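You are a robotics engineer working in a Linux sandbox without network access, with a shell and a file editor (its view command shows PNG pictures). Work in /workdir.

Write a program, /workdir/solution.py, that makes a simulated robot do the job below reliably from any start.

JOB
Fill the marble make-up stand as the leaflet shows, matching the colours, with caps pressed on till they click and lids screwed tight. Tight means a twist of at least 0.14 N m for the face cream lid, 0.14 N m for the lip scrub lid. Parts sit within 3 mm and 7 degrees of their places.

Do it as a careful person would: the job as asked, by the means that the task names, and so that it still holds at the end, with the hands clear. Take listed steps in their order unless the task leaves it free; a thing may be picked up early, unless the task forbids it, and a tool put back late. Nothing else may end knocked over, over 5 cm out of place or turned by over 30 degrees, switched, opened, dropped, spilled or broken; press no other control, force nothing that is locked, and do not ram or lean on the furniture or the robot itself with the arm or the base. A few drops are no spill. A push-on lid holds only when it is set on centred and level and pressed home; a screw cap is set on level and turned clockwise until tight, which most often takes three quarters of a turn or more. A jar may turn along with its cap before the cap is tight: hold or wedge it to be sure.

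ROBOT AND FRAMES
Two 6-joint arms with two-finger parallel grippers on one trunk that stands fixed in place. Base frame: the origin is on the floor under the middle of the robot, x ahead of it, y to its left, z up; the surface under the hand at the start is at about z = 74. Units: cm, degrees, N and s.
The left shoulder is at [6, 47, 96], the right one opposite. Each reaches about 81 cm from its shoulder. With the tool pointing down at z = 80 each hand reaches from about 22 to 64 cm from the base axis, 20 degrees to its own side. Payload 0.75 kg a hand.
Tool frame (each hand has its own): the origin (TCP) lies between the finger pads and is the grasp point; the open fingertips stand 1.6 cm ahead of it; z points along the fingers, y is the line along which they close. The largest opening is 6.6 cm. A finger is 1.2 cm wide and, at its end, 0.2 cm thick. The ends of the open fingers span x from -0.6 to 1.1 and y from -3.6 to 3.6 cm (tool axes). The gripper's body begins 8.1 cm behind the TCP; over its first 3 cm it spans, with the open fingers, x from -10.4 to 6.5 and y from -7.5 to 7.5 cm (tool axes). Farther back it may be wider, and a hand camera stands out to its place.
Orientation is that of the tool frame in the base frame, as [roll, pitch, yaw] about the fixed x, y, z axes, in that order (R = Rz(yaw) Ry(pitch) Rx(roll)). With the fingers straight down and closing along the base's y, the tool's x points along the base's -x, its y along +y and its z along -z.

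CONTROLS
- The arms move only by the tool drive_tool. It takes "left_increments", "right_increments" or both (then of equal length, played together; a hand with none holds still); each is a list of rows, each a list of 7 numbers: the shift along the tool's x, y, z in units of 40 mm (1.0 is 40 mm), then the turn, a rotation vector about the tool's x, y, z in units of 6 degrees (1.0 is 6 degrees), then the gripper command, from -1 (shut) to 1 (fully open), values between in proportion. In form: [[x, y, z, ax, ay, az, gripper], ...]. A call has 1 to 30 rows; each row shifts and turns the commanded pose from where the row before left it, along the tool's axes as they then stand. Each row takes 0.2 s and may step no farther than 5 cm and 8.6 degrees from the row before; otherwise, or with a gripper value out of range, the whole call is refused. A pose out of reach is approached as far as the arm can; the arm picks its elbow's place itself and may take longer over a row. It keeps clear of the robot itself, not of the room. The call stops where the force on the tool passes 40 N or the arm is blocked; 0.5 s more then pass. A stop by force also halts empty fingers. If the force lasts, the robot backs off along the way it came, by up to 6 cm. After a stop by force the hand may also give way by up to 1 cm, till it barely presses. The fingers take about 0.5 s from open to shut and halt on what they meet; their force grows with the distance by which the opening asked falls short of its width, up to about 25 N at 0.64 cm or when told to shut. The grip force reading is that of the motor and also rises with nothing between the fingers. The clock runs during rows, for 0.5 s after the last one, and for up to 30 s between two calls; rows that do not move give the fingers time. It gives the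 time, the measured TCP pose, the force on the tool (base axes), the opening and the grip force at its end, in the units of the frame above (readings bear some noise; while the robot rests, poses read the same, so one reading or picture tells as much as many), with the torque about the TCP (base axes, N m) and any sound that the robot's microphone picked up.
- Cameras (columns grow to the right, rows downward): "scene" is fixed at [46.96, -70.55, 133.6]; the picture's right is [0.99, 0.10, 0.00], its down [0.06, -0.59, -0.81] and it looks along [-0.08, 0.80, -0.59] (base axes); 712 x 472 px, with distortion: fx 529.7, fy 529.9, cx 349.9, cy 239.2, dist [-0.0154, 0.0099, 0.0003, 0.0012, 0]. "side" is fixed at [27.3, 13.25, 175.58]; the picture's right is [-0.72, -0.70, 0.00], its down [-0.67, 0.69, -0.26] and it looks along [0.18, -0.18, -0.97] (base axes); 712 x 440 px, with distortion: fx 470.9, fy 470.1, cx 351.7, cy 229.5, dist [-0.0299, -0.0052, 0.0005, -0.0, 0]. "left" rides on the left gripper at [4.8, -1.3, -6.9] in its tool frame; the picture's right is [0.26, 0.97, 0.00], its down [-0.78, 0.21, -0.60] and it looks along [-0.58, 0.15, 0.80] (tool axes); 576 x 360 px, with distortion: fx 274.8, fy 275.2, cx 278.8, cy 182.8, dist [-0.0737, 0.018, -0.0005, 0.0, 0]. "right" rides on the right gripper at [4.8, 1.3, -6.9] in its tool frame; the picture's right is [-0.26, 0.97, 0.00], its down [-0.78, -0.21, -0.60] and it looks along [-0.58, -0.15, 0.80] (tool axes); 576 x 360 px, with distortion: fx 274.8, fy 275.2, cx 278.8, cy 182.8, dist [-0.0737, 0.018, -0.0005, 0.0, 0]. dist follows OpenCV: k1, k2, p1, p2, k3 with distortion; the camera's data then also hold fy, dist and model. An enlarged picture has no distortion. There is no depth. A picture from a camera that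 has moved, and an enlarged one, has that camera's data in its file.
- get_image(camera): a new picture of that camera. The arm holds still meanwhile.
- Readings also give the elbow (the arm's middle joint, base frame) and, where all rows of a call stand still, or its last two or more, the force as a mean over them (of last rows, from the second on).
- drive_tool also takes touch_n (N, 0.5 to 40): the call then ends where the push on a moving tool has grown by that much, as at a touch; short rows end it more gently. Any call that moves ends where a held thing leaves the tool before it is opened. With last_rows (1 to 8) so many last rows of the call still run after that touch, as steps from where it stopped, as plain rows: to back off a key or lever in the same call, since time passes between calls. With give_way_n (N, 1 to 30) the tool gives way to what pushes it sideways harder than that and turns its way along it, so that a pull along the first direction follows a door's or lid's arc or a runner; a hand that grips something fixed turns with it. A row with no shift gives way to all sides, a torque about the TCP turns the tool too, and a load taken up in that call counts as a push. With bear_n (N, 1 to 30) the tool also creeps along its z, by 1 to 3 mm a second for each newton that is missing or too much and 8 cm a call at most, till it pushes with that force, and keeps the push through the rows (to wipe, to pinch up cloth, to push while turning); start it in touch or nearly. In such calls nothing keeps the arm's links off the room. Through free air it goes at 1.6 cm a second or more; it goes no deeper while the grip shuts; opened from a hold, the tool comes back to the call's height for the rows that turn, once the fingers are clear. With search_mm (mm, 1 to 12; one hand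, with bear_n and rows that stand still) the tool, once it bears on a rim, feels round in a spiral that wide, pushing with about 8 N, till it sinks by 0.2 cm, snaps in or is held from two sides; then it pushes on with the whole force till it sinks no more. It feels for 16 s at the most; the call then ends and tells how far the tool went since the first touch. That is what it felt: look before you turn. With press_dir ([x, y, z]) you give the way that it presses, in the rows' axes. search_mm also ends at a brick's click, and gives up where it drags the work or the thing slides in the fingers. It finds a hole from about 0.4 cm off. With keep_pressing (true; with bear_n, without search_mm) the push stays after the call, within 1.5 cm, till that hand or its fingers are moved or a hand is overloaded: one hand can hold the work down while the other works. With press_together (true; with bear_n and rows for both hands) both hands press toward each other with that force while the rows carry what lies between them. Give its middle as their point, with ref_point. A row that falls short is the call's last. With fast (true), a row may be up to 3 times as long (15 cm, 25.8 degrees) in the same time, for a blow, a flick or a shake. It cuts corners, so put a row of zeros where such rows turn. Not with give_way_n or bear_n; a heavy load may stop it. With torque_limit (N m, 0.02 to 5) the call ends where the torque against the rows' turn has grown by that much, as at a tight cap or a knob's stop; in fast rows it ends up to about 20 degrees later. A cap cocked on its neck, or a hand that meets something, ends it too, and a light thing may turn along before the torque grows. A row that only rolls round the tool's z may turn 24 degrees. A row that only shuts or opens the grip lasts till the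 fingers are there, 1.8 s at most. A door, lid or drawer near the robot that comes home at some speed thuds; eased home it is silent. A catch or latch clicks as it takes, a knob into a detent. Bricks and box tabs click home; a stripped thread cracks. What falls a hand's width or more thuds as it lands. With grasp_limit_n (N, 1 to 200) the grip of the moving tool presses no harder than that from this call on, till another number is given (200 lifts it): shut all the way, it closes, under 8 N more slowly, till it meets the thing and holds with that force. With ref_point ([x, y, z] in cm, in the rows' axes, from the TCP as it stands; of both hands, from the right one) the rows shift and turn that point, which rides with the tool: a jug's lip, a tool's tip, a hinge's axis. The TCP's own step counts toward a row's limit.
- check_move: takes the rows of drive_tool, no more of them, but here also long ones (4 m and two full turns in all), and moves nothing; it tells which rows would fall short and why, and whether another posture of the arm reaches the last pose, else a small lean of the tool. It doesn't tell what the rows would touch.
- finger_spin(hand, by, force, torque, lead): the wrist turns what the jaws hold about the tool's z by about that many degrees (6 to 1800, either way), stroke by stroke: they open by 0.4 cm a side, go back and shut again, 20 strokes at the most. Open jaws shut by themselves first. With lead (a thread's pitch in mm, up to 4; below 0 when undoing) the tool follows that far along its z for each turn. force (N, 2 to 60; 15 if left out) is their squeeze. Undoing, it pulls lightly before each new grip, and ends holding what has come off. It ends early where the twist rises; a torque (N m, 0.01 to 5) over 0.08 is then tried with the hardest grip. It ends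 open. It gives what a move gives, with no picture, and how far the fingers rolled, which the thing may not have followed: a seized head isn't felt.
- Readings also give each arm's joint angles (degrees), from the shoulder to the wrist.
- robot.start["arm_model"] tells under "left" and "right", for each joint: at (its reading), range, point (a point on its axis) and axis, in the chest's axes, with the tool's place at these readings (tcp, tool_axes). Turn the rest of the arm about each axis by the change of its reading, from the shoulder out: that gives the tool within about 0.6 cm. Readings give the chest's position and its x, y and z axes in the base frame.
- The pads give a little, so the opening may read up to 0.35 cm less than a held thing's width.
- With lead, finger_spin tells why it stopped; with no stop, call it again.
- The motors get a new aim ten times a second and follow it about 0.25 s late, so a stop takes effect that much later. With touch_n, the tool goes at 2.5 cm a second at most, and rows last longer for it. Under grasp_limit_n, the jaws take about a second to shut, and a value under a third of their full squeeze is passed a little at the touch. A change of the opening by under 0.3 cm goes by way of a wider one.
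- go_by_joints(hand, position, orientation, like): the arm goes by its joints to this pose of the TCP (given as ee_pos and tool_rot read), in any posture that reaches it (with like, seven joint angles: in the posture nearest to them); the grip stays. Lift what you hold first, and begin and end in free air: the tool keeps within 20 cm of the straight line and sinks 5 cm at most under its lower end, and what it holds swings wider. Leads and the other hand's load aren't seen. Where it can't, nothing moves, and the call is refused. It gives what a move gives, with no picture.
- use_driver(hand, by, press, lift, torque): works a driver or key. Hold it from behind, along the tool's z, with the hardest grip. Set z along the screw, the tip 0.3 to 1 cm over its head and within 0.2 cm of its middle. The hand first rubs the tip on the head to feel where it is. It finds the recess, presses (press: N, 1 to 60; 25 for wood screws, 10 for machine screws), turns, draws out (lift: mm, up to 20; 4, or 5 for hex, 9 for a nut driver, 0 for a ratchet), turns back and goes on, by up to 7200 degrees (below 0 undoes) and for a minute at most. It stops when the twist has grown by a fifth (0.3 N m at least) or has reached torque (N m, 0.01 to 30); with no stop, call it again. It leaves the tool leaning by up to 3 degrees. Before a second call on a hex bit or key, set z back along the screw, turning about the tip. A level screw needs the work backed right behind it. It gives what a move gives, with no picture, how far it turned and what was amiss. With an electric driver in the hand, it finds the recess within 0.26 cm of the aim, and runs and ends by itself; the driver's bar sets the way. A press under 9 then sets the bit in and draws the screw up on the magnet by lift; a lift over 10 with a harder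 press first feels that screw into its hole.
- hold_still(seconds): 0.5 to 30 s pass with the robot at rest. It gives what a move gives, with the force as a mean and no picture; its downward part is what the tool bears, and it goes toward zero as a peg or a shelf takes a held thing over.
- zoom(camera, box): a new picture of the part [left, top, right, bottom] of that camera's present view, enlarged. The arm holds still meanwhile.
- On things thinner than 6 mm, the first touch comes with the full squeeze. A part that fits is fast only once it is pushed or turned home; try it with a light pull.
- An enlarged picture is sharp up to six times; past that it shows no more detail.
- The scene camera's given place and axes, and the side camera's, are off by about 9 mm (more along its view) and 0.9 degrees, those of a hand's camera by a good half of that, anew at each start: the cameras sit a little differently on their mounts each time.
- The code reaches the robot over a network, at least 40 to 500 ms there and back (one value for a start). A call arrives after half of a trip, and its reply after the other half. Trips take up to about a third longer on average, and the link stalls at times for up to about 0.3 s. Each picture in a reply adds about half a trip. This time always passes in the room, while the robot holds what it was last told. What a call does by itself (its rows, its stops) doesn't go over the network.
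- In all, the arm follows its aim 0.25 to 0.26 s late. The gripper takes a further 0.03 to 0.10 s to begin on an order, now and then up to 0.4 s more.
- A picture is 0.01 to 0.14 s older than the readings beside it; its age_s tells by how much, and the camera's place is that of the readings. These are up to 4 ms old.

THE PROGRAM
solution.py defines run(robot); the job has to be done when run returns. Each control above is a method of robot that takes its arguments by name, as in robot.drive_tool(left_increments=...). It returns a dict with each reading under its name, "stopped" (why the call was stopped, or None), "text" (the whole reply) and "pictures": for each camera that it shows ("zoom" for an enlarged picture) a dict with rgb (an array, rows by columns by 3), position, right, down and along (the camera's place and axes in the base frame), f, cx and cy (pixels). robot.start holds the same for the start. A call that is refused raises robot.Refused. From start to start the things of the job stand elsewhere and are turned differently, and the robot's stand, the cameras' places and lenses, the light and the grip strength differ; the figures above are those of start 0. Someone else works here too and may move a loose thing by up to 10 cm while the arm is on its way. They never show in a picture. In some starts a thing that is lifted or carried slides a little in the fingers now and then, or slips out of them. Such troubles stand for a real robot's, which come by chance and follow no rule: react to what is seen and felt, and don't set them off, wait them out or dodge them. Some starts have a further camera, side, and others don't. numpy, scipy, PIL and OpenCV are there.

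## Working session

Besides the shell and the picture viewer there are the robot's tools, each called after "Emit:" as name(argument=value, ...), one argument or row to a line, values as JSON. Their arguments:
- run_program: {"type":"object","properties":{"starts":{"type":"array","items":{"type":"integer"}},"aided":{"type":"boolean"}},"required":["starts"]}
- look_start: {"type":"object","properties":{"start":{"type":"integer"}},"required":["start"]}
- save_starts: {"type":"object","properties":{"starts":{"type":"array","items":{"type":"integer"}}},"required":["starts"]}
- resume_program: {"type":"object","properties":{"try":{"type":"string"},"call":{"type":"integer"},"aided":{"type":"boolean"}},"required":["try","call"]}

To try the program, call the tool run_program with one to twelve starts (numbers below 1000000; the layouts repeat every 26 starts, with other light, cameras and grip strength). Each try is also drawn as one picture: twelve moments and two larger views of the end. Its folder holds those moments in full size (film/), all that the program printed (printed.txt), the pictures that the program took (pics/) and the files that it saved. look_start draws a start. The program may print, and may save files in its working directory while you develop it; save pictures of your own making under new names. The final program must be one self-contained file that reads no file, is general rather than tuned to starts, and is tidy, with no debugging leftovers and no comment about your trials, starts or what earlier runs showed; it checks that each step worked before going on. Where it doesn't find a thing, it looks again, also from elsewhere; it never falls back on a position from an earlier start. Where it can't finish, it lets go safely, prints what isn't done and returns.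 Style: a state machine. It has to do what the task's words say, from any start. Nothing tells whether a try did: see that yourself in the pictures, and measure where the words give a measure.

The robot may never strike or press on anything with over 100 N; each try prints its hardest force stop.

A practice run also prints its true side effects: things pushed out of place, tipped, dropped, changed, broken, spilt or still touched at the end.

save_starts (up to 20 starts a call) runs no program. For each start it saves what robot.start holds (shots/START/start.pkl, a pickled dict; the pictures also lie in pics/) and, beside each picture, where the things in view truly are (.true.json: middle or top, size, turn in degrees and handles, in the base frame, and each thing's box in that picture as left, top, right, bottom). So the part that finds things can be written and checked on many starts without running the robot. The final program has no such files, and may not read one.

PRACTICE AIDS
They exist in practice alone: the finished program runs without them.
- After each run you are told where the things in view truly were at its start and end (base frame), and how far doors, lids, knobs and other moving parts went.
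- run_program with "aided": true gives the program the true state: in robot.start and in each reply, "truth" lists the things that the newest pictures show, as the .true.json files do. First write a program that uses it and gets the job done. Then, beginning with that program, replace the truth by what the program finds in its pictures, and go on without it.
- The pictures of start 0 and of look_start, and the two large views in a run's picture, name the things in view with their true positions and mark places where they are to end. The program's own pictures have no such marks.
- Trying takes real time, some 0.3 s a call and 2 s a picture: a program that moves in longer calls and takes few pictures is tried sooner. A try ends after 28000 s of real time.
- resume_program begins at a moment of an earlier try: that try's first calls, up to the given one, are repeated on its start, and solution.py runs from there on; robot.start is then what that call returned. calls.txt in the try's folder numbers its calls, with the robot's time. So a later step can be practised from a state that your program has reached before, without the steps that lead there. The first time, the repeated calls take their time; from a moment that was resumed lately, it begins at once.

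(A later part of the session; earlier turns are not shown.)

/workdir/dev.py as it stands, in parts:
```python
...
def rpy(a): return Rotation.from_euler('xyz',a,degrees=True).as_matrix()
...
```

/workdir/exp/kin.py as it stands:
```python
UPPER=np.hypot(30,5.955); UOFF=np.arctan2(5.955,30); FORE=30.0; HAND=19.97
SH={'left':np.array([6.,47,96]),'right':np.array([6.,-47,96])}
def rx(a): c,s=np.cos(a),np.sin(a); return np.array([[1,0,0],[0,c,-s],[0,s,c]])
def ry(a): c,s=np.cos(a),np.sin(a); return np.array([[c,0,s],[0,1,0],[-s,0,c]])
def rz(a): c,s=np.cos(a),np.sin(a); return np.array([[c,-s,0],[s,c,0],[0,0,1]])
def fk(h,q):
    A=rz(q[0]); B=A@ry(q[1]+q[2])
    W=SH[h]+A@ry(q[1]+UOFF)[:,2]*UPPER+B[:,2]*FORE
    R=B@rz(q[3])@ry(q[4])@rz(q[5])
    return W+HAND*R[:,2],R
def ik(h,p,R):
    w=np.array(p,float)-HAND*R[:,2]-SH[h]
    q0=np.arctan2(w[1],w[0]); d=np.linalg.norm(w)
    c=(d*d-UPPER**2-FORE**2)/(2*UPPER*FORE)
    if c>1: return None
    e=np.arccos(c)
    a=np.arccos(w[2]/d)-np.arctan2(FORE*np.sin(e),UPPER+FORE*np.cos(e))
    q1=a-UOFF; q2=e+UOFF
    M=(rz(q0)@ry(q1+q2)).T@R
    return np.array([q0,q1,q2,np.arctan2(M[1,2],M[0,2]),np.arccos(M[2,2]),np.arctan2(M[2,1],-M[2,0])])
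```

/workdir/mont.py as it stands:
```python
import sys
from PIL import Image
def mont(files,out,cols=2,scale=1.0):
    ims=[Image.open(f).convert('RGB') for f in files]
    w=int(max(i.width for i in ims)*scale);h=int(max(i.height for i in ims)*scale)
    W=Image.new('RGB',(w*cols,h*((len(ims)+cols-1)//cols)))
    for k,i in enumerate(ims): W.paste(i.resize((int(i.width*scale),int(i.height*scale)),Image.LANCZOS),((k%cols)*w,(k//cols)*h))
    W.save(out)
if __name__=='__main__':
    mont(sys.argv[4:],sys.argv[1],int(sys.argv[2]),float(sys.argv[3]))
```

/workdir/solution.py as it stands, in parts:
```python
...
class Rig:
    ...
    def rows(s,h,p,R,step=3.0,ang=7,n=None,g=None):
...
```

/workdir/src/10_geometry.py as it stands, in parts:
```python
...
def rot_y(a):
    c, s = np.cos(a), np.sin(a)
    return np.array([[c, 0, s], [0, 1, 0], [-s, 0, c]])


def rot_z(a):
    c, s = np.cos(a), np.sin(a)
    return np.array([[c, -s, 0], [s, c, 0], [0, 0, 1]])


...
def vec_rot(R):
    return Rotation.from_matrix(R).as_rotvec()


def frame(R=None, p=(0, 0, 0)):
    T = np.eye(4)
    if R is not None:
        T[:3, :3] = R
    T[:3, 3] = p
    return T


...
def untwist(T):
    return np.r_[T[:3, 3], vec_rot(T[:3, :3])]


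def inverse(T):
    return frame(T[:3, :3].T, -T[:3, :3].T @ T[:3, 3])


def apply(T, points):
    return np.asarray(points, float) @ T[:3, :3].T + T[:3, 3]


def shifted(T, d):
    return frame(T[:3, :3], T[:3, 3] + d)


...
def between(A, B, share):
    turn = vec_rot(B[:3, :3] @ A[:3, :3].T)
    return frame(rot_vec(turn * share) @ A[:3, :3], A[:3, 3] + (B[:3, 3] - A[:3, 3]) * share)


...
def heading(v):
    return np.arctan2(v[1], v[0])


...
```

View /workdir/pics/a.png

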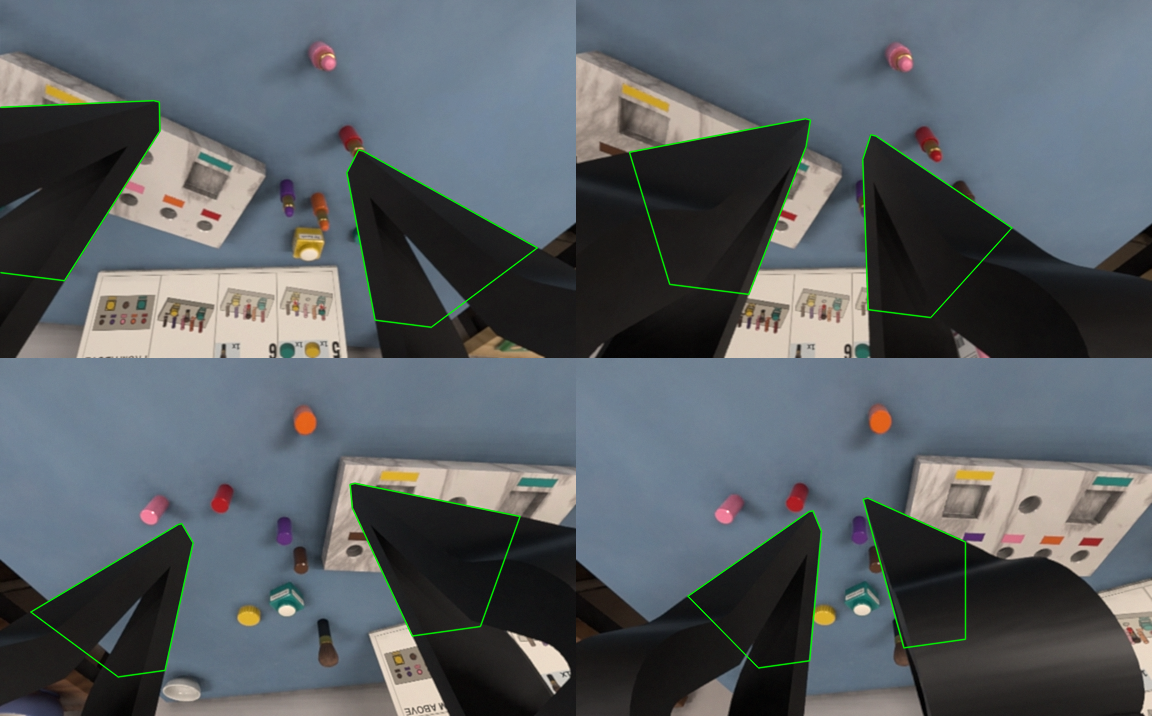

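```bash
cd /workdir; cat > an11.py <<'E'
from dev import *
exec(open('exp/kin.py').read())
def jac(h,q):
    p,R=fk(h,q);J=[]
    for j in range(6):
        p2,R2=fk(h,q+1e-5*np.eye(6)[j]);J.append(np.r_[(p2-p)/100,vec_rot(R2@R.T)]/1e-5)
    return np.array(J).T
for run in ('005_start0','005_start4','005_start8'):
  for h in ('left','right'):
    L=[e for e in pickle.load(open(f'runs/{run}/log.pkl','rb'))['log'] if e['kind']=='go' and e['h']==h]
    D=[];Tq=[];Q=[]
    for e in L:
        r=e['r'];q=ik(h,r[h+'_ee_pos'],rpy(r[h+'_tool_rot']));qc=ik(h,*e['cmd'])
        D.append(np.degrees(qc-q));Tq.append(jac(h,q).T@np.r_[r.get(h+'_mean force',r[h+'_contact_force']),r[h+'_torque']]);Q.append(np.degrees(q))
    D,Tq,Q=map(np.array,(D,Tq,Q))
    print(run,h,'slope deg/Nm',np.array([np.polyfit(Tq[:,j],D[:,j],1)[0] for j in range(6)]),'icpt',np.array([np.polyfit(Tq[:,j],D[:,j],1)[1] for j in range(6)]),'res',np.array([np.std(D[:,j]-np.polyval(np.polyfit(Tq[:,j],D[:,j],1),Tq[:,j])) for j in range(6)]))
    if run=='005_start4' and h=='left':
        for k in range(7,len(D)): print((Q[k]-Q[k-1]).round(1),D[k],Tq[k])
E
python3 an11.py
```

```text
005_start0 left slope deg/Nm [-0.34 -0.24 -0.1  -0.27 -0.03  0.63] icpt [-0.16  0.15 -0.21  0.49  0.06 -0.34] res [0.34 0.6  0.26 0.34 0.25 0.45]
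005_start0 right slope deg/Nm [-0.25  0.15 -0.13 -0.13  0.01 -3.18] icpt [-0.05 -0.92  0.61  0.13 -0.57  0.04] res [0.2  0.9  0.93 0.4  0.58 0.43]
005_start4 left slope deg/Nm [-0.25 -0.51 -0.23 -0.13  0.1  -2.39] icpt [-0.02  0.35 -0.23 -0.06 -0.08  0.05] res [0.23 0.83 0.54 0.52 0.33 0.57]
[ 0.   0.2 -0.2  0.1  0.4 -0. ] [-0.02  1.18 -1.45 -0.07  0.2   0.  ] [-0.08  0.63  2.92 -0.12  1.78 -0.02]
[ -5.4  18.7  -2.2  37.5 -43.  -12.1] [-0.09  0.69 -0.53 -0.18 -0.12  0.16] [ 1.02 -0.4   1.85 -0.1   1.43  0.02]
[  6.5   1.1 -12.8 -34.7  29.2  57.8] [ 0.22  0.49 -0.48 -0.14  0.01  0.24] [-0.24  0.71  3.43 -0.18  2.4  -0.11]
[  3.5   0.2  10.2  -8.3 -44.7  22.6] [ 0.29 -0.04  0.67 -0.06 -0.72  0.57] [-0.67 -1.31 -1.68 -0.27 -0.61 -0.17]
[ -9.1  -7.6   1.4  18.   29.4 -38.7] [-0.16 -0.96  0.15 -0.12 -0.07  0.01] [-0.11  0.59 -2.4   0.16 -1.89  0.09]
[  4.8  -3.5  10.    1.1 -10.5  -1.8] [ 0.18 -0.74  0.24 -0.03 -0.24 -0.2 ] [-0.43  0.46 -2.68  0.1  -1.75  0.07]
[ -0.6   2.9 -14.7  -8.3  28.7 -18.3] [-0.13  0.4  -0.28  0.12 -0.06 -0.38] [0.47 0.72 3.28 0.22 2.15 0.19]
[-4.8  3.  -2.8  2.4 -3.2 -5.5] [ 0.01  0.49 -0.62 -0.04  0.03 -0.13] [ 0.48  0.81  3.44 -0.02  2.46  0.08]
[ 12.4  11.5 -23.8  -8.3  12.7  45.4] [ 0.02  0.36 -0.35  0.04 -0.19  0.37] [-0.23  1.42  3.74 -0.19  3.01 -0.12]
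[-11.7  -7.5  36.6  44.1 -47.8 -52.8] [-0.14 -1.24  0.42 -0.01 -0.25 -0.3 ] [-0.44  1.23 -2.32  0.26 -1.41  0.02]
[  5.4   6.9 -19.7 -12.4  13.7 -10.8] [ 0.22  0.36 -0.2   0.08 -0.42 -0.19] [ 0.89  0.48  3.06 -0.09  2.05  0.13]
[ -3.  -20.8  40.7  -0.9 -27.   17.2] [ 0.06 -0.84  0.21 -1.97 -0.16  2.47] [ 0.    1.35 -1.79  0.02 -0.83 -0.08]
[ -2.2  13.  -25.8 -25.9  16.3  34.9] [-0.11  0.46 -0.3  -0.55 -0.28  0.77] [ 0.24  0.47  3.04 -0.03  1.72 -0.04]
[  6.3  -3.2   6.9  28.1  -5.3 -46.6] [ 0.41 -0.95  0.23  0.12 -0.18 -0.08] [-0.78  1.06 -2.45  0.16 -1.5   0.05]
[ -7.3   3.9  -2.5 -19.2 -13.3  48.3] [-0.12  0.67 -0.91 -1.16  0.09  1.33] [-0.06 -0.25  2.36 -0.14  1.06 -0.09]
[ -3.7   0.   -8.    9.2  27.7 -35. ] [-0.28 -1.12 -0.38 -0.21  0.03 -0.14] [ 0.38  2.83  1.71 -0.11  0.29  0.07]
[ 14.9   5.  -12.9 -14.1   7.2  19.9] [-0.12  0.9  -1.4   0.28  0.48  0.27] [ 0.42  0.75  3.59 -0.07  2.49 -0.1 ]
[ -3.1  -8.4  18.9  30.6 -19.3 -19. ] [-0.32 -0.96  0.62  1.14 -0.57 -1.2 ] [-0.2   0.84 -2.53  0.32 -1.49  0.06]
[ -6.6  18.9 -38.8 -38.2  23.2  29.6] [ 0.02  0.56 -0.59 -0.23 -0.17  0.43] [ 0.13  1.08  3.2  -0.01  2.68 -0.07]
[  2.3 -16.1  33.2  -9.3 -28.2  30.7] [ 0.22 -1.05  0.12 -0.03 -0.24  0.12] [-0.36  1.08 -2.56 -0.12 -1.54 -0.03]
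[  3.2   7.5 -15.8  16.2  22.9 -20.6] [ 0.23  0.26 -0.05 -0.15 -0.35  0.09] [ 0.26  0.71  3.3  -0.02  2.35  0.08]
[ -4.5 -10.9  22.7   4.5  -7.1 -23.1] [-0.09 -0.93  0.19 -0.46 -0.02  0.17] [ 0.12  0.64 -2.81  0.24 -1.88  0.07]
[-0.  -0.   0.1 -0.4 -0.   0.1] [ 0.28 -0.93  0.22 -0.3  -0.11  0.56] [-0.5   0.7  -2.44 -0.05 -1.85 -0.08]
[ 0.3 -0.1  0.1 -0.2  0.   0.6] [ 0.32 -0.87  0.16 -0.29 -0.22  0.4 ] [-0.53  1.09 -1.79 -0.1  -1.51 -0.08]
[ 0.3  0.  -0.  -0.4  0.   0.5] [ 0.42 -0.92  0.28 -0.13 -0.35  0.35] [-0.64  1.23 -1.27 -0.13 -1.25 -0.06]
[ 0.4 -0.   0.  -0.2 -0.   0.5] [ 0.35 -0.91  0.33 -0.14 -0.41  0.39] [-0.62  1.21 -1.09 -0.15 -1.1  -0.07]
[ 0.  -0.  -0.  -0.1  0.1  0.1] [-0.04 -0.84  0.28  0.16 -0.46 -0.2 ] [ 0.15  1.51 -0.2  -0.02 -0.59 -0.04]
[-0.2 -0.1  0.   0.3 -0.  -0.5] [-0.18 -0.75  0.17  0.05 -0.37 -0.24] [ 0.29  1.09 -0.69  0.09 -0.76  0.05]
[-0.4 -0.  -0.   0.4  0.  -0.5] [-0.16 -0.69  0.13 -0.11 -0.31 -0.19] [ 0.29  1.09 -0.35  0.11 -0.58  0.07]
[-0.3 -0.   0.   0.2  0.2 -0.5] [-0.23 -0.61  0.   -0.05 -0.37 -0.2 ] [0.59 1.57 0.86 0.08 0.1  0.03]
[-0.3 -0.  -0.1  0.2  0.1 -0.5] [-0.26 -0.56  0.01 -0.08 -0.33 -0.21] [0.31 1.11 0.61 0.08 0.08 0.07]
[ 73.  -58.6  37.4 -13.4  43.8  26.3] [-0.63 -0.22 -0.1   1.31  0.1  -0.99] [-0.07 -0.19 -2.15 -0.22 -1.25 -0.15]
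005_start4 right slope deg/Nm [-0.24 -0.02 -0.06 -0.09 -0.01 -3.69] icpt [-0.15 -0.79  0.37  0.53 -0.53 -0.18] res [0.2  0.72 0.56 0.45 0.39 0.44]
005_start8 left slope deg/Nm [-0.29 -0.26 -0.11 -0.43 -0.03 -2.6 ] icpt [-0.08 -0.06 -0.3   0.63  0.11 -0.46] res [0.3  0.72 0.24 0.3  0.23 0.38]
005_start8 right slope deg/Nm [-0.1  -0.18 -0.15  1.08  0.01 -3.41] icpt [-0.02 -1.07 -0.9   1.2   0.12 -0.44] res [0.24 0.72 0.59 0.29 0.35 0.32]
```

```bash
cd /workdir; cat > src/40_kinematics.py <<'E'


# ---------------------------------------------------------------- kinematics
# Joints: base yaw, shoulder, elbow, forearm roll, wrist pitch, wrist roll.

UPPER_ARM, FOREARM, HAND = math.hypot(30, 5.955), 30.0, 19.97
ELBOW_SET = math.atan2(5.955, 30)
JOINT_LOW = radians([-150, -90, 24, -150, 12, -165])
JOINT_HIGH = radians([150, 67, 165, 150, 120, 165])


def forward(shoulder, q):
    turret = rot_z(q[0])
    forearm = turret @ rot_y(q[1] + q[2])
    wrist = shoulder + turret @ rot_y(q[1] + ELBOW_SET)[:, 2] * UPPER_ARM + forearm[:, 2] * FOREARM
    R = forearm @ rot_z(q[3]) @ rot_y(q[4]) @ rot_z(q[5])
    return frame(R, wrist + HAND * R[:, 2])


def backward(shoulder, T):
    """Joint angles for a tool pose; out of reach, the arm comes out straight."""
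    w = T[:3, 3] - HAND * T[:3, 2] - shoulder
    span = norm(w)
    bend = math.acos(min(1.0, (span ** 2 - UPPER_ARM ** 2 - FOREARM ** 2) / (2 * UPPER_ARM * FOREARM)))
    upper = math.acos(w[2] / span) - math.atan2(FOREARM * math.sin(bend), UPPER_ARM + FOREARM * math.cos(bend))
    yaw = heading(w)
    M = (rot_z(yaw) @ rot_y(upper + bend)).T @ T[:3, :3]
    return np.array([yaw, upper - ELBOW_SET, bend + ELBOW_SET, math.atan2(M[1, 2], M[0, 2]),
                     math.acos(np.clip(M[2, 2], -1, 1)), math.atan2(M[2, 1], -M[2, 0])])


def gravity_load(q):
    """The weight's torque on each joint, as a share of the largest."""
    upper, fore = math.sin(q[1] + ELBOW_SET), math.sin(q[1] + q[2])
    wrist = rot_y(q[1] + q[2]) @ rot_z(q[3])
    hand = wrist @ rot_y(q[4])[:, 2]
    return np.array([0, 0.82 * upper + 0.45 * fore + 0.09 * hand[0], 0.9 * fore + 0.18 * hand[0],
                     -fore * hand[1], wrist[1, 1] * hand[0] - wrist[0, 1] * hand[1], 0])


def joint_margin(q):
    """Degrees to the nearest end of the joints' working ranges."""
    return math.degrees(min((q - JOINT_LOW).min(), (JOINT_HIGH - q).min()))


def tool_axes(azimuth, tilt):
    """Fingers that point down, tilted towards an azimuth, and close level."""
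    return rot_z(azimuth) @ rot_y(-tilt) @ np.diag([-1.0, 1.0, -1.0])


def read_pose(reply, side):
    R = Rotation.from_euler("xyz", reply[side + "_tool_rot"], degrees=True).as_matrix()
    return frame(R, reply[side + "_ee_pos"])
E
cat > exp/e3.py <<'E'
import pickle,time
np.set_printoptions(precision=2,suppress=True,linewidth=170)
class A:
    def __init__(s,robot,side):
        s.robot,s.side=robot,side; s.sh=np.array([6,47 if side=='left' else -47,96.]); s.r=robot.start
        s.q=backward(s.sh,read_pose(s.r,side)); s.lag=np.zeros(6); s.band=radians([.28,.8,.45,.15,.15,.22]); s.g=1; s.log=[]
    def follow(s,qs,still=1,kappa=1.0,dead=radians(.02),**kw):
        cmd=s.q+s.lag; T=forward(s.sh,cmd); rows=[]; prev=s.q; lag=s.lag.copy()
        for q in qs:
            d=q-prev; mv=np.abs(d)>dead; want=np.sign(d)*s.band*kappa
            lag=np.where(mv&(np.sign(d)*lag<s.band*kappa),want,lag); prev=np.where(mv,q,prev)
            cmd=q+lag; T2=forward(s.sh,cmd); u=untwist(inverse(T)@T2); T=T2
            rows.append([*(u[:3]/4),*(np.degrees(u[3:])/6),s.g])
        rows+=[[0]*6+[s.g]]*still
        for i in range(0,len(rows),30): s.r=s.robot.drive_tool(**{s.side+'_increments':[[float(v) for v in r] for r in rows[i:i+30]]},**kw)
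        q0=s.q;l0=s.lag; s.q=backward(s.sh,read_pose(s.r,s.side)); raw=cmd-s.q; s.lag=np.clip(raw,-1.6*s.band,1.6*s.band)
        s.log.append((cmd-q0-l0,s.q-q0,len(qs),s.q))
    def go(s,T,**kw):
        q1=backward(s.sh,T);n=int(max(norm(T[:3,3]-forward(s.sh,s.q)[:3,3])/2,np.degrees(np.abs(q1-s.q)).max()/3))+1
        s.follow([s.q+(q1-s.q)*(1-np.cos(np.pi*(i+1)/n))/2 for i in range(n)],**kw)
def run(robot):
    rng=np.random.default_rng(0); arms={h:A(robot,h) for h in('left','right')}; out=[]
    for h,sg in(('left',1),('right',-1)): arms[h].go(frame(tool_axes(sg*.4,0),[26,sg*55,102]))
    for h,sg in(('left',1),('right',-1)):
        a=arms[h]
        for k in range(8):
            while True:
                p=np.array([rng.uniform(45,60),rng.uniform(-5,15)*sg,90]);T=frame(tool_axes(heading(p-a.sh)+rng.uniform(-.3,.3),radians(rng.uniform(10,45))),p)
                if joint_margin(backward(a.sh,T))>2 and joint_margin(backward(a.sh,shifted(T,[0,0,6])))>2: break
            a.go(shifted(T,[0,0,6])); E=[]
            for z in (3,1.5,1.0,.6,.3,0,-.3,-.6):
                if z==1.0: T=shifted(T,[*rng.normal(0,.1,2),0])
                G=shifted(T,[0,0,z]); P=forward(a.sh,a.q); n=3 if z>1 else 2
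                a.follow([backward(a.sh,between(P,G,(i+1)/n)) for i in range(n)],still=k%2*2)
                E.append(rot_z(a.q[0]).T@(forward(a.sh,a.q)[:3,3]-G[:3,3])*10)
            E=np.array(E);print(h,k,np.degrees(a.q).round(0),'\n r',E[:,0].round(1),'\n t',E[:,1].round(1),'\n z',E[:,2].round(1),np.degrees(a.lag))
        a.go(frame(tool_axes(sg*.4,0),[26,sg*55,102]))
    a=arms['left'];S=robot.start['pictures']['scene'];shots=[]
    for roll,g in ((0,1),(-45,1),(-90,1),(-90,-.4),(-135,-.4),(-180,-.4)):
        a.g=g;T=frame(tool_axes(radians(-12),radians(80))@rot_z(radians(roll+45)),[58,18,97]);a.go(T,still=3)
        X=apply(T,[0,0,-8])-S['position'];z=X@S['along'];u=np.array([X@S['right'],X@S['down']])/z*S['f']+[S['cx'],S['cy']];w=S['f']*13/z
        shots.append((robot.zoom(camera='scene',box=[u[0]-w*1.4,u[1]-w,u[0]+w*1.4,u[1]+w])['pictures']['zoom'],forward(a.sh,a.q),a.r['left_opening']))
    pickle.dump(({h:x.log for h,x in arms.items()},shots),open('log.pkl','wb'))
E
cat src/00* src/10* src/40* exp/e3.py > solution.py
```

```text
(no output)
```

Emit:
run_program(
  starts=[4],
)

```text
start 4: the program ran to its end; ended at 336 s after 167 calls; force stops 0; side effects: none; picture: runs/006_start4/film.png
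truly, at the start (base frame, cm): marble make-up stand middle [52.2, 2.9, 75.5], turned -106.0 degrees; red lipstick middle [42.1, 26.6, 77.2], turned -67.0 degrees; orange lipstick middle [52.5, 26.5, 77.2], turned -80.0 degrees; pink lipstick middle [34.5, 20.3, 77.2], turned -66.0 degrees; purple lipstick middle [51.3, 21.5, 77.2], turned -96.0 degrees; brown lipstick middle [48.3, 34.8, 77.2], turned -87.0 degrees; face cream pot middle [62.5, -18.8, 75.8], turned -69.0 degrees; lip scrub pot middle [60.7, 27.4, 75.8], turned -83.0 degrees; powder brush middle [71.7, -13.9, 78.1], turned -89.0 degrees; red lipstick cap middle [42.6, -22.3, 75.9], turned -113.0 degrees; orange lipstick cap middle [36.3, -11.5, 75.9], turned -52.0 degrees; pink lipstick cap middle [42.3, -31.0, 75.9], turned -109.0 degrees; purple lipstick cap middle [48.8, -16.2, 75.9], turned -117.0 degrees; brown lipstick cap middle [54.2, -15.1, 75.9], turned -101.0 degrees; face cream lid middle [57.6, 36.4, 74.7], turned -53.0 degrees; lip scrub lid middle [66.2, -26.4, 74.7], turned -87.0 degrees
truly, at the end (base frame, cm): marble make-up stand middle [52.2, 2.9, 75.5], turned -106.0 degrees; red lipstick middle [42.1, 26.6, 77.2], turned -67.0 degrees; orange lipstick middle [52.5, 26.5, 77.2], turned -80.0 degrees; pink lipstick middle [34.5, 20.3, 77.2], turned -66.0 degrees; purple lipstick middle [51.3, 21.5, 77.2], turned -96.0 degrees; brown lipstick middle [48.3, 34.8, 77.2], turned -87.0 degrees; face cream pot middle [62.5, -18.8, 75.8], turned -69.0 degrees; lip scrub pot middle [60.7, 27.4, 75.8], turned -83.0 degrees; powder brush middle [71.7, -13.9, 78.1], turned -89.0 degrees; red lipstick cap middle [42.6, -22.3, 75.9], turned -113.0 degrees; orange lipstick cap middle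 [36.3, -11.5, 75.9], turned -52.0 degrees; pink lipstick cap middle [42.3, -31.0, 75.9], turned -109.0 degrees; purple lipstick cap middle [48.8, -16.2, 75.9], turned -117.0 degrees; brown lipstick cap middle [54.2, -15.1, 75.9], turned -101.0 degrees; face cream lid middle [57.6, 36.4, 74.7], turned -53.0 degrees; lip scrub lid middle [66.2, -26.4, 74.7], turned -87.0 degrees
  0.1] 
 t [-0.2 -1.2  1.3 -0.9 -0.6 -0.   1.2 -0. ] 
 z [-3.5 -6.4 -4.3 -1.1 -2.1 -4.2 -3.5 -0.7] [-0.32  0.78 -0.72 -0.13  0.09  0.18]
left 5 [-42.  42.  67.  -7.  30.  10.] 
 r [ 1.2 -1.6 -0.2 -0.6 -1.6  0.5 -0.9  1.2] 
 t [ 0.3 -0.8  1.5  1.1  0.1  0.3  0.4 -0.3] 
 z [-3.6 -5.9 -1.1 -4.1 -2.8  0.1 -4.6  2. ] [ 0.19 -0.8  -0.2   0.24 -0.12 -0.35]
left 6 [-42.  29.  84.   5.  50. -14.] 
 r [-3.2 -3.2 -2.1  0.8 -2.9 -0.8  0.1 -1.3] 
 t [ 0.3  0.1 -0.8  0.  -0.2 -1.  -0.3  1.1] 
 z [-2.5 -5.4 -1.8 -0.6 -4.6 -2.5 -0.9 -2.4] [-0.33  0.68  0.21 -0.02 -0.13 -0.01]
left 7 [-48.  43.  64.  -2.  35.   3.] 
 r [-0.9  0.5 -1.5 -1.4  0.9 -0.5 -0.1 -0.2] 
 t [-0.  -0.  -0.4  0.7  0.7 -1.4 -0.4 -0.7] 
 z [-3.6 -3.9 -7.9 -2.4 -1.9 -1.3 -5.8 -2.8] [ 0.4  -1.08  0.52 -0.15 -0.22  0.02]
right 0 [ 49.  49.  50. -10.  52.  21.] 
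 r [-1.  -0.2  0.2 -1.8  0.2 -0.6 -1.   0.2] 
 t [-0.2  0.2  0.6 -0.9 -1.   0.5  0.9 -0.6] 
 z [-8.2 -4.8  0.1 -5.2 -3.2 -3.6 -2.4 -2.7] [-0.28  0.59 -0.54 -0.12  0.15 -0.18]
right 1 [39. 31. 79. -2. 57.  6.] 
 r [-4.8 -3.7 -3.1 -0.4 -0.9 -0.4  0.9 -1.1] 
 t [-0.2  0.2  0.5  0.5  0.5 -1.4 -1.1 -0.4] 
 z [-4.2 -7.1 -2.9  0.  -1.6 -1.1  0.2 -2.3] [ 0.39  0.9  -0.09 -0.09  0.24  0.2 ]
right 2 [35. 30. 82.  0. 43. -0.] 
 r [-0.7 -0.8  0.1 -1.2 -0.7 -1.3 -1.2 -0.6] 
 t [-0.6 -0.4 -0.  -0.7 -0.7  0.1 -1.3 -2.1] 
 z [-1.2 -1.2  0.  -3.2 -2.1 -1.4 -1.  -1.2] [ 0.45  0.8  -0.53 -0.11 -0.19  0.35]
right 3 [39. 31. 84. -4. 29.  7.] 
 r [ 0.3  0.8  0.4  0.5  0.4 -0.   0.5  0.8] 
 t [-1.2 -1.4  0.1 -0.4 -1.6  1.1  0.3 -0.5] 
 z [ 1.4 -1.2 -0.5  0.1 -0.6 -0.4 -0.2  1.2] [ 0.35  0.78  0.72 -0.24 -0.24  0.35]
right 4 [ 38.  24. 101.  48.  18. -60.] 
 r [-0.4 -0.8 -0.3 -1.1  1.   0.4  0.2  0.2] 
 t [-1.8  1.  -1.4  0.5  0.1 -1.4 -1.8 -0.3] 
 z [ 0.8 -2.8 -0.8  0.6 -1.   0.1  1.   0.3] [ 0.45  0.99  0.21 -0.24 -0.    0.35]
right 5 [ 35.  36.  80. -28.  24.  37.] 
 r [-0.6  1.3 -0.7  0.6  1.1  0.2  0.2  0.5] 
 t [-1.2  1.6 -1.9 -1.6 -0.4  1.   0.9 -0.4] 
 z [ 0.1  0.5 -3.3 -0.6 -0.4 -2.8 -0.2 -2. ] [ 0.28  0.5   0.55  0.24 -0.11 -0.35]
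right 6 [ 43.  42.  67.  17.  30. -25.] 
 r [ 1.4  0.7  0.9 -2.3 -2.1  1.3  1.4  0.5] 
 t [-0.1 -0.3 -0.8 -1.6  1.  -0.  -0.1 -1.1] 
 z [ 0.6 -1.6  0.3 -6.5 -5.  -1.2  1.3  0.6] [ 0.33 -1.01  0.7   0.24 -0.01 -0.35]
right 7 [ 40.  27.  92. -24.  29.  38.] 
 r [-5.1 -7.2 -1.5 -2.3 -2.7 -0.6 -0.8 -0.6] 
 t [ 0.  -0.9 -1.8 -0.4  1.3  1.3 -1.4 -0.1] 
 z [ -6.6 -11.   -2.   -4.4  -4.7  -2.7  -3.3  -1.3] [ 0.32  0.51  0.2  -0.2   0.12  0.1 ]
```

```bash
cd /workdir; cat runs/006_start4/printed.txt | cut -c1-200; P=runs/006_start4/pics; python3 mont.py pics/a.png 3 0.9 $P/*zoom.png
```

```text
left 0 [-34.  35.  78.   5.  32.  -8.] 
 r [-0.9 -0.7 -0.8 -0.3 -0.7  0.3 -1.6  0.3] 
 t [ 0.1 -0.3  0.2 -0.1 -0.5  0.3  1.2 -0.3] 
 z [-11.5  -3.3 -10.1  -6.2  -5.1  -0.7  -7.6  -2. ] [-0.37 -1.02 -0.45  0.    0.06 -0.33]
left 1 [-44.  50.  44.  -5.  72.  19.] 
 r [-1.2 -0.9 -0.7 -2.5 -1.2 -1.6 -0.1 -0.9] 
 t [-1.1  1.  -0.6 -0.4 -0.2  0.5 -0.1 -0.9] 
 z [-6.5 -1.1 -2.5 -7.5 -3.4 -4.6  1.9 -0.7] [ 0.26 -0.85  0.08  0.18 -0.15 -0.35]
left 2 [-47.  42.  70.  31.  30. -43.] 
 r [ 0.  -0.1  0.2  0.3  0.8  0.3 -0.9  0.1] 
 t [-0.3  1.   0.6 -0.3  0.7  0.5  0.5  0.4] 
 z [-1.6 -2.7 -1.8 -2.6 -1.5  0.7 -6.  -1.9] [-0.39 -1.05  0.52  0.07 -0.22 -0.35]
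left 3 [-39.  46.  57. -13.  43.  22.] 
 r [-0.8  1.4 -0.4 -0.7  2.   0.6 -0.5 -0.2] 
 t [-0.  -0.5 -1.3  0.1 -0.   0.2 -0.6  0.2] 
 z [-8.  -2.9 -4.4 -3.7  3.9 -4.4 -1.9 -0.9] [ 0.17 -0.97  0.31  0.24  0.13 -0.26]
left 4 [-39.  34.  75.   8.  49. -21.] 
 r [-3.1 -2.7 -2.8 -1.  -1.  -1.8 -2.6  0.1] 
 t [-0.2 -1.2  1.3 -0.9 -0.6 -0.   1.2 -0. ] 
 z [-3.5 -6.4 -4.3 -1.1 -2.1 -4.2 -3.5 -0.7] [-0.32  0.78 -0.72 -0.13  0.09  0.18]
left 5 [-42.  42.  67.  -7.  30.  10.] 
 r [ 1.2 -1.6 -0.2 -0.6 -1.6  0.5 -0.9  1.2] 
 t [ 0.3 -0.8  1.5  1.1  0.1  0.3  0.4 -0.3] 
 z [-3.6 -5.9 -1.1 -4.1 -2.8  0.1 -4.6  2. ] [ 0.19 -0.8  -0.2   0.24 -0.12 -0.35]
left 6 [-42.  29.  84.   5.  50. -14.] 
 r [-3.2 -3.2 -2.1  0.8 -2.9 -0.8  0.1 -1.3] 
 t [ 0.3  0.1 -0.8  0.  -0.2 -1.  -0.3  1.1] 
 z [-2.5 -5.4 -1.8 -0.6 -4.6 -2.5 -0.9 -2.4] [-0.33  0.68  0.21 -0.02 -0.13 -0.01]
left 7 [-48.  43.  64.  -2.  35.   3.] 
 r [-0.9  0.5 -1.5 -1.4  0.9 -0.5 -0.1 -0.2] 
 t [-0.  -0.  -0.4  0.7  0.7 -1.4 -0.4 -0.7] 
 z [-3.6 -3.9 -7.9 -2.4 -1.9 -1.3 -5.8 -2.8] [ 0.4  -1.08  0.52 -0.15 -0.22  0.02]
right 0 [ 49.  49.  50. -10.  52.  21.] 
 r [-1.  -0.2  0.2 -1.8  0.2 -0.6 -1.   0.2] 
 t [-0.2  0.2  0.6 -0.9 -1.   0.5  0.9 -0.6] 
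 z [-8.2 -4.8  0.1 -5.2 -3.2 -3.6 -2.4 -2.7] [-0.28  0.59 -0.54 -0.12  0.15 -0.18]
right 1 [39. 31. 79. -2. 57.  6.] 
 r [-4.8 -3.7 -3.1 -0.4 -0.9 -0.4  0.9 -1.1] 
 t [-0.2  0.2  0.5  0.5  0.5 -1.4 -1.1 -0.4] 
 z [-4.2 -7.1 -2.9  0.  -1.6 -1.1  0.2 -2.3] [ 0.39  0.9  -0.09 -0.09  0.24  0.2 ]
right 2 [35. 30. 82.  0. 43. -0.] 
 r [-0.7 -0.8  0.1 -1.2 -0.7 -1.3 -1.2 -0.6] 
 t [-0.6 -0.4 -0.  -0.7 -0.7  0.1 -1.3 -2.1] 
 z [-1.2 -1.2  0.  -3.2 -2.1 -1.4 -1.  -1.2] [ 0.45  0.8  -0.53 -0.11 -0.19  0.35]
right 3 [39. 31. 84. -4. 29.  7.] 
 r [ 0.3  0.8  0.4  0.5  0.4 -0.   0.5  0.8] 
 t [-1.2 -1.4  0.1 -0.4 -1.6  1.1  0.3 -0.5] 
 z [ 1.4 -1.2 -0.5  0.1 -0.6 -0.4 -0.2  1.2] [ 0.35  0.78  0.72 -0.24 -0.24  0.35]
right 4 [ 38.  24. 101.  48.  18. -60.] 
 r [-0.4 -0.8 -0.3 -1.1  1.   0.4  0.2  0.2] 
 t [-1.8  1.  -1.4  0.5  0.1 -1.4 -1.8 -0.3] 
 z [ 0.8 -2.8 -0.8  0.6 -1.   0.1  1.   0.3] [ 0.45  0.99  0.21 -0.24 -0.    0.35]
right 5 [ 35.  36.  80. -28.  24.  37.] 
 r [-0.6  1.3 -0.7  0.6  1.1  0.2  0.2  0.5] 
 t [-1.2  1.6 -1.9 -1.6 -0.4  1.   0.9 -0.4] 
 z [ 0.1  0.5 -3.3 -0.6 -0.4 -2.8 -0.2 -2. ] [ 0.28  0.5   0.55  0.24 -0.11 -0.35]
right 6 [ 43.  42.  67.  17.  30. -25.] 
 r [ 1.4  0.7  0.9 -2.3 -2.1  1.3  1.4  0.5] 
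 t [-0.1 -0.3 -0.8 -1.6  1.  -0.  -0.1 -1.1] 
 z [ 0.6 -1.6  0.3 -6.5 -5.  -1.2  1.3  0.6] [ 0.33 -1.01  0.7   0.24 -0.01 -0.35]
right 7 [ 40.  27.  92. -24.  29.  38.] 
 r [-5.1 -7.2 -1.5 -2.3 -2.7 -0.6 -0.8 -0.6] 
 t [ 0.  -0.9 -1.8 -0.4  1.3  1.3 -1.4 -0.1] 
 z [ -6.6 -11.   -2.   -4.4  -4.7  -2.7  -3.3  -1.3] [ 0.32  0.51  0.2  -0.2   0.12  0.1 ]
```

View /workdir/pics/a.png

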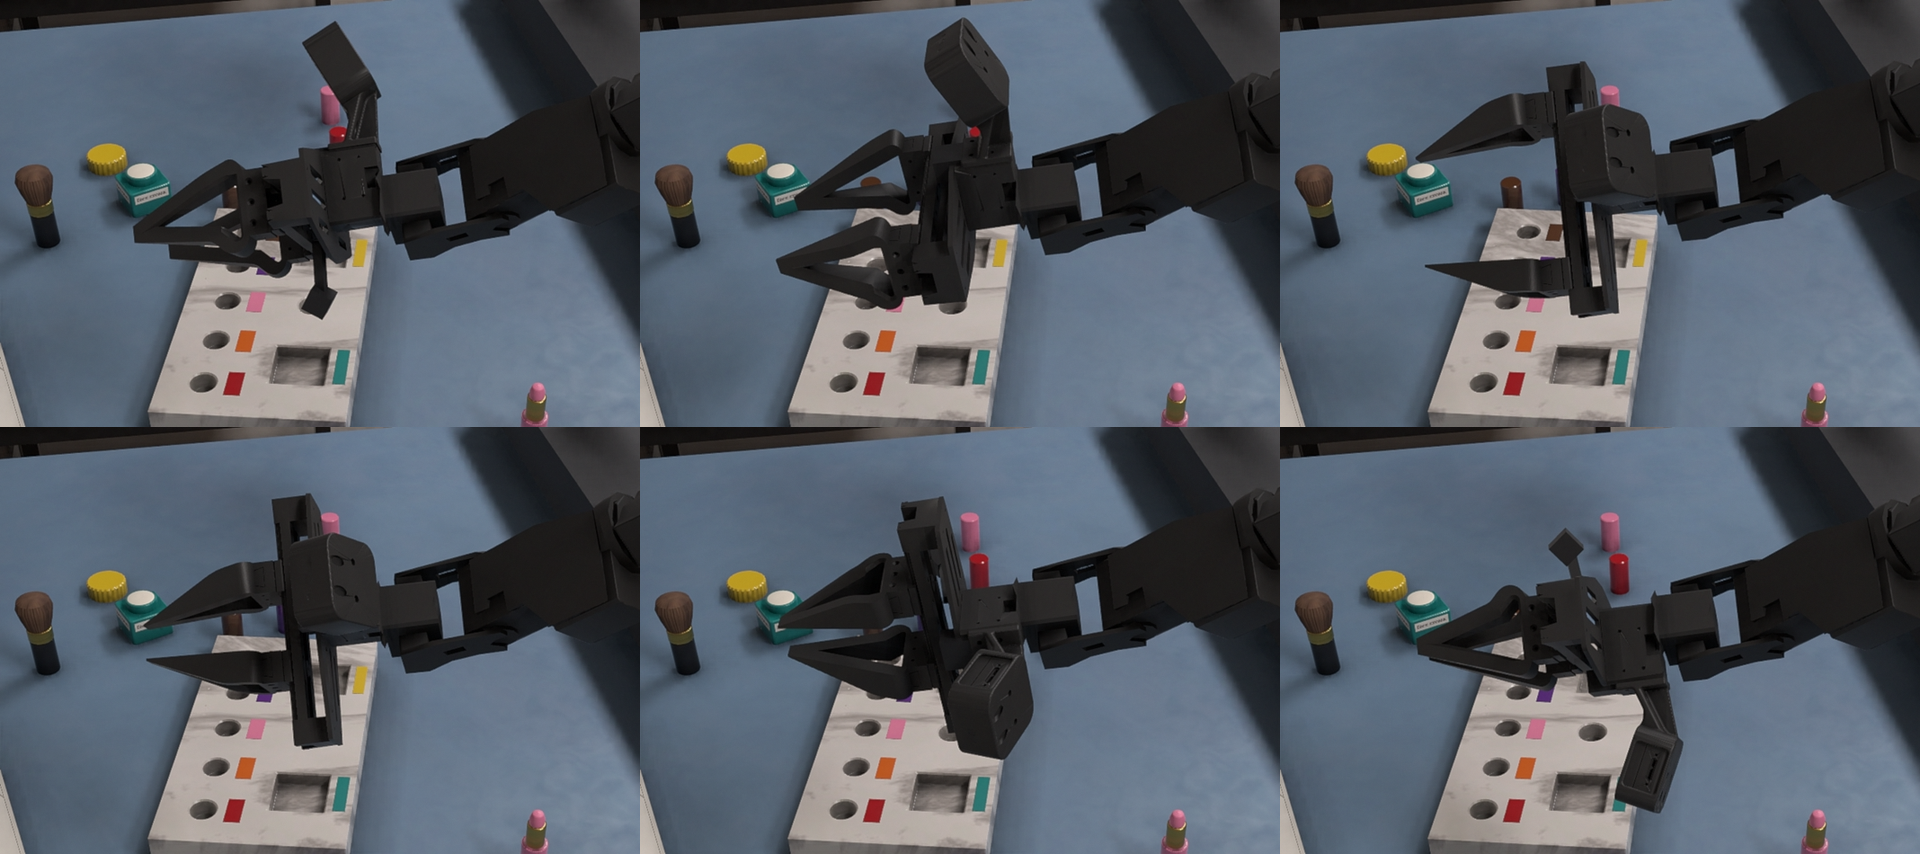

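```bash
cd /workdir; cat > an12.py <<'E'
from dev import *
logs,shots=pickle.load(open('runs/006_start4/log.pkl','rb'))
for h,L in logs.items():
    dc=np.degrees([l[0] for l in L]);dq=np.degrees([l[1] for l in L]);lag=np.cumsum(dc-dq,0)
    if h=='left':
        for k in range(1,38): print(L[k][2],'|'.join(f'{dc[k,j]:6.2f} {dq[k,j]:6.2f} {lag[k,j]:5.2f} ' for j in (0,1,2,4)))
    for j in range(6):
        s=np.abs(dq[:,j])<2.5
        print(h,j,'pos',np.percentile(lag[s&(dq[:,j]>.08),j],[10,50,90]),'neg',np.percentile(lag[s&(dq[:,j]<-.08),j],[10,50,90]),'still',np.percentile(lag[np.abs(dq[:,j])<.04,j],[0,100]))
E
python3 an12.py
```

```text
27 -57.35 -57.26 -1.11 | 59.23  59.19 -0.13 |-52.70 -51.93 -1.19 |-41.37 -40.88 -0.10 
3  -0.08  -0.03 -1.16 |  1.63   1.84 -0.34 |  3.56   2.17  0.21 | -4.84  -4.44 -0.49 
3  -0.05  -0.20 -1.01 | -0.62  -0.03 -0.93 |  1.52   1.94 -0.22 | -2.67  -3.14 -0.02 
2  -0.02   0.00 -1.03 |  1.98   1.12 -0.08 | -0.77   0.14 -1.12 | -0.62  -0.59 -0.06 
2  -0.02  -0.02 -1.03 | -1.31   0.03 -1.41 |  1.20   0.05  0.03 | -0.59  -0.28 -0.36 
2  -0.00  -0.05 -0.98 | -0.39   0.02 -1.83 |  0.26   0.39 -0.11 | -0.44  -0.51 -0.29 
2   0.60   0.08 -0.46 | -0.19  -0.14 -1.87 |  0.17   0.22 -0.15 | -0.44  -0.67 -0.06 
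2  -0.56   0.04 -1.06 |  2.27   0.70 -0.30 |  0.21   0.50 -0.44 | -0.43  -0.48 -0.02 
2  -0.07  -0.04 -1.08 | -1.37  -0.06 -1.61 | -0.70  -0.23 -0.92 | -0.43  -0.26 -0.19 
19  -9.25  -9.40 -0.94 | 18.85  17.63 -0.39 |-50.73 -50.71 -0.93 | 55.42  54.83  0.40 
3   0.65   0.07 -0.36 | -3.58  -2.20 -1.77 | 10.46   9.95 -0.42 | -7.45  -7.14  0.09 
3   0.08   0.20 -0.48 | -0.58  -0.56 -1.79 |  3.23   2.96 -0.15 | -3.03  -2.81 -0.13 
2  -0.66  -0.24 -0.89 | -0.28  -0.35 -1.72 |  1.46   1.90 -0.60 | -1.33  -1.72  0.27 
2   0.56  -0.01 -0.33 |  2.03  -0.05  0.37 |  0.70   1.75 -1.65 | -0.64  -1.30  0.93 
2   0.10   0.11 -0.33 |  0.19   0.66 -0.10 | -1.13  -1.47 -1.32 |  0.43   1.00  0.36 
2  -0.00   0.06 -0.40 | -1.71  -0.33 -1.47 |  1.66   1.47 -1.13 | -1.10  -1.35  0.61 
2  -0.66  -0.09 -0.97 | -0.03   0.07 -1.57 | -0.43  -0.76 -0.80 | -0.43   0.34 -0.16 
2   0.56   0.04 -0.45 | -0.04  -0.17 -1.44 |  1.35   1.40 -0.85 | -1.13  -1.21 -0.08 
18  -3.98  -3.43 -1.00 |-12.53 -12.31 -1.66 | 20.33  20.05 -0.58 |-33.63 -33.59 -0.12 
3  -0.00  -0.08 -0.92 |  3.30   1.63  0.01 |  2.95   2.74 -0.38 | -4.19  -4.03 -0.27 
3   0.56   0.13 -0.48 |  0.99   1.03 -0.02 |  1.29   1.39 -0.47 | -2.08  -2.25 -0.11 
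2  -0.58   0.05 -1.11 |  0.26   0.09  0.15 |  0.44   0.77 -0.80 | -0.60  -1.18  0.48 
2  -0.12  -0.20 -1.03 |  0.29   0.68 -0.24 | -0.64  -0.59 -0.85 |  0.17   0.76 -0.11 
2   0.68   0.12 -0.47 | -1.38   0.01 -1.63 |  1.09   0.67 -0.43 | -0.96  -1.21  0.14 
2  -0.56   0.03 -1.06 | -0.01  -0.05 -1.59 |  0.24   0.20 -0.38 | -0.27  -0.16  0.03 
2  -0.07  -0.04 -1.09 |  2.07   0.72 -0.25 |  0.22   0.38 -0.54 | -0.36  -0.40  0.08 
2  -0.03  -0.02 -1.10 | -1.36   0.02 -1.63 |  0.01  -0.12 -0.41 | -0.35  -0.18 -0.10 
21   8.49   7.86 -0.47 |  4.01   2.98 -0.60 |-22.19 -22.39 -0.20 | 24.03  24.39 -0.46 
3  -0.56  -0.05 -0.98 |  0.75   0.41 -0.27 |  5.55   5.99 -0.65 | -5.76  -6.12 -0.10 
3   0.01  -0.06 -0.91 |  0.62   0.75 -0.39 |  1.47   0.67  0.15 | -2.22  -1.81 -0.52 
2   0.59  -0.02 -0.30 | -1.38   0.05 -1.82 |  1.18   1.05  0.28 | -0.89  -0.76 -0.65 
2   0.13   0.20 -0.37 | -0.23  -0.09 -1.97 |  0.53   0.92 -0.11 | -0.72  -1.02 -0.35 
2  -0.69  -0.03 -1.03 |  0.01  -0.15 -1.80 | -0.88  -0.27 -0.72 | -0.35  -0.53 -0.17 
2  -0.04  -0.05 -1.02 |  2.24   0.75 -0.31 |  1.18   0.48 -0.02 | -0.43  -0.47 -0.13 
2   0.01  -0.05 -0.97 | -1.43  -0.05 -1.69 |  0.27   0.08  0.17 |  0.00   0.30 -0.42 
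2   0.59   0.17 -0.55 | -0.03  -0.07 -1.66 |  0.41   0.71 -0.13 | -0.81  -1.00 -0.24 
15   0.51   0.44 -0.47 |-15.40 -15.85 -1.21 | 10.50  11.56 -1.19 | 17.27  16.37  0.66 
left 0 pos [-0.99 -0.48 -0.36] neg [-1.02 -0.95 -0.87] still [-1.98 -0.3 ]
left 1 pos [-0.39 -0.09  0.11] neg [-2.46 -1.79 -1.45] still [-2.65  0.16]
left 2 pos [-1.19 -0.53 -0.01] neg [-1.98 -0.92 -0.72] still [-1.37 -1.21]
left 3 pos [0.31 0.76 1.66] neg [0.28 0.68 1.4 ] still [0.52 1.21]
left 4 pos [-0.21  0.36  1.19] neg [-0.31  0.08  0.62] still [0.09 0.1 ]
left 5 pos [-1.15 -0.67 -0.3 ] neg [-1.3  -0.93 -0.59] still [-1.71  0.17]
right 0 pos [0.27 0.39 0.48] neg [-0.27 -0.15 -0.01] still [-0.42  0.5 ]
right 1 pos [-0.2  -0.    0.16] neg [-1.99 -1.83 -1.78] still [-1.8   0.04]
right 2 pos [-0.76 -0.43  0.1 ] neg [-1.28 -1.09 -0.48] still [-1.55 -0.24]
right 3 pos [-0.76 -0.19  0.16] neg [-0.89 -0.11  0.25] still [-1.5   0.35]Traceback (most recent call last):
  File "/workdir/an12.py", line 9, in <module>
    print(h,j,'pos',np.percentile(lag[s&(dq[:,j]>.08),j],[10,50,90]),'neg',np.percentile(lag[s&(dq[:,j]<-.08),j],[10,50,90]),'still',np.percentile(lag[np.abs(dq[:,j])<.04,j],[0,100]))
                                                                                                                                     ~~~~~~~~~~~~~^^^^^^^^^^^^^^^^^^^^^^^^^^^^^^^^^^^^
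    return _quantile_unchecked(
        a, q, axis, out, overwrite_input, method, keepdims, weights)
    return _ureduce(a,
                    func=_quantile_ureduce_func,
    ...<5 lines>...
                    overwrite_input=overwrite_input,
                    method=method)
    r = func(a, **kwargs)
    result = _quantile(arr,
                       quantiles=q,
    ...<2 lines>...
                       out=out,
                       weights=wgt)
    slices_having_nans = np.isnan(arr[-1, ...])
                                  ~~~^^^^^^^^^
IndexError: index -1 is out of bounds for axis 0 with size 0
```

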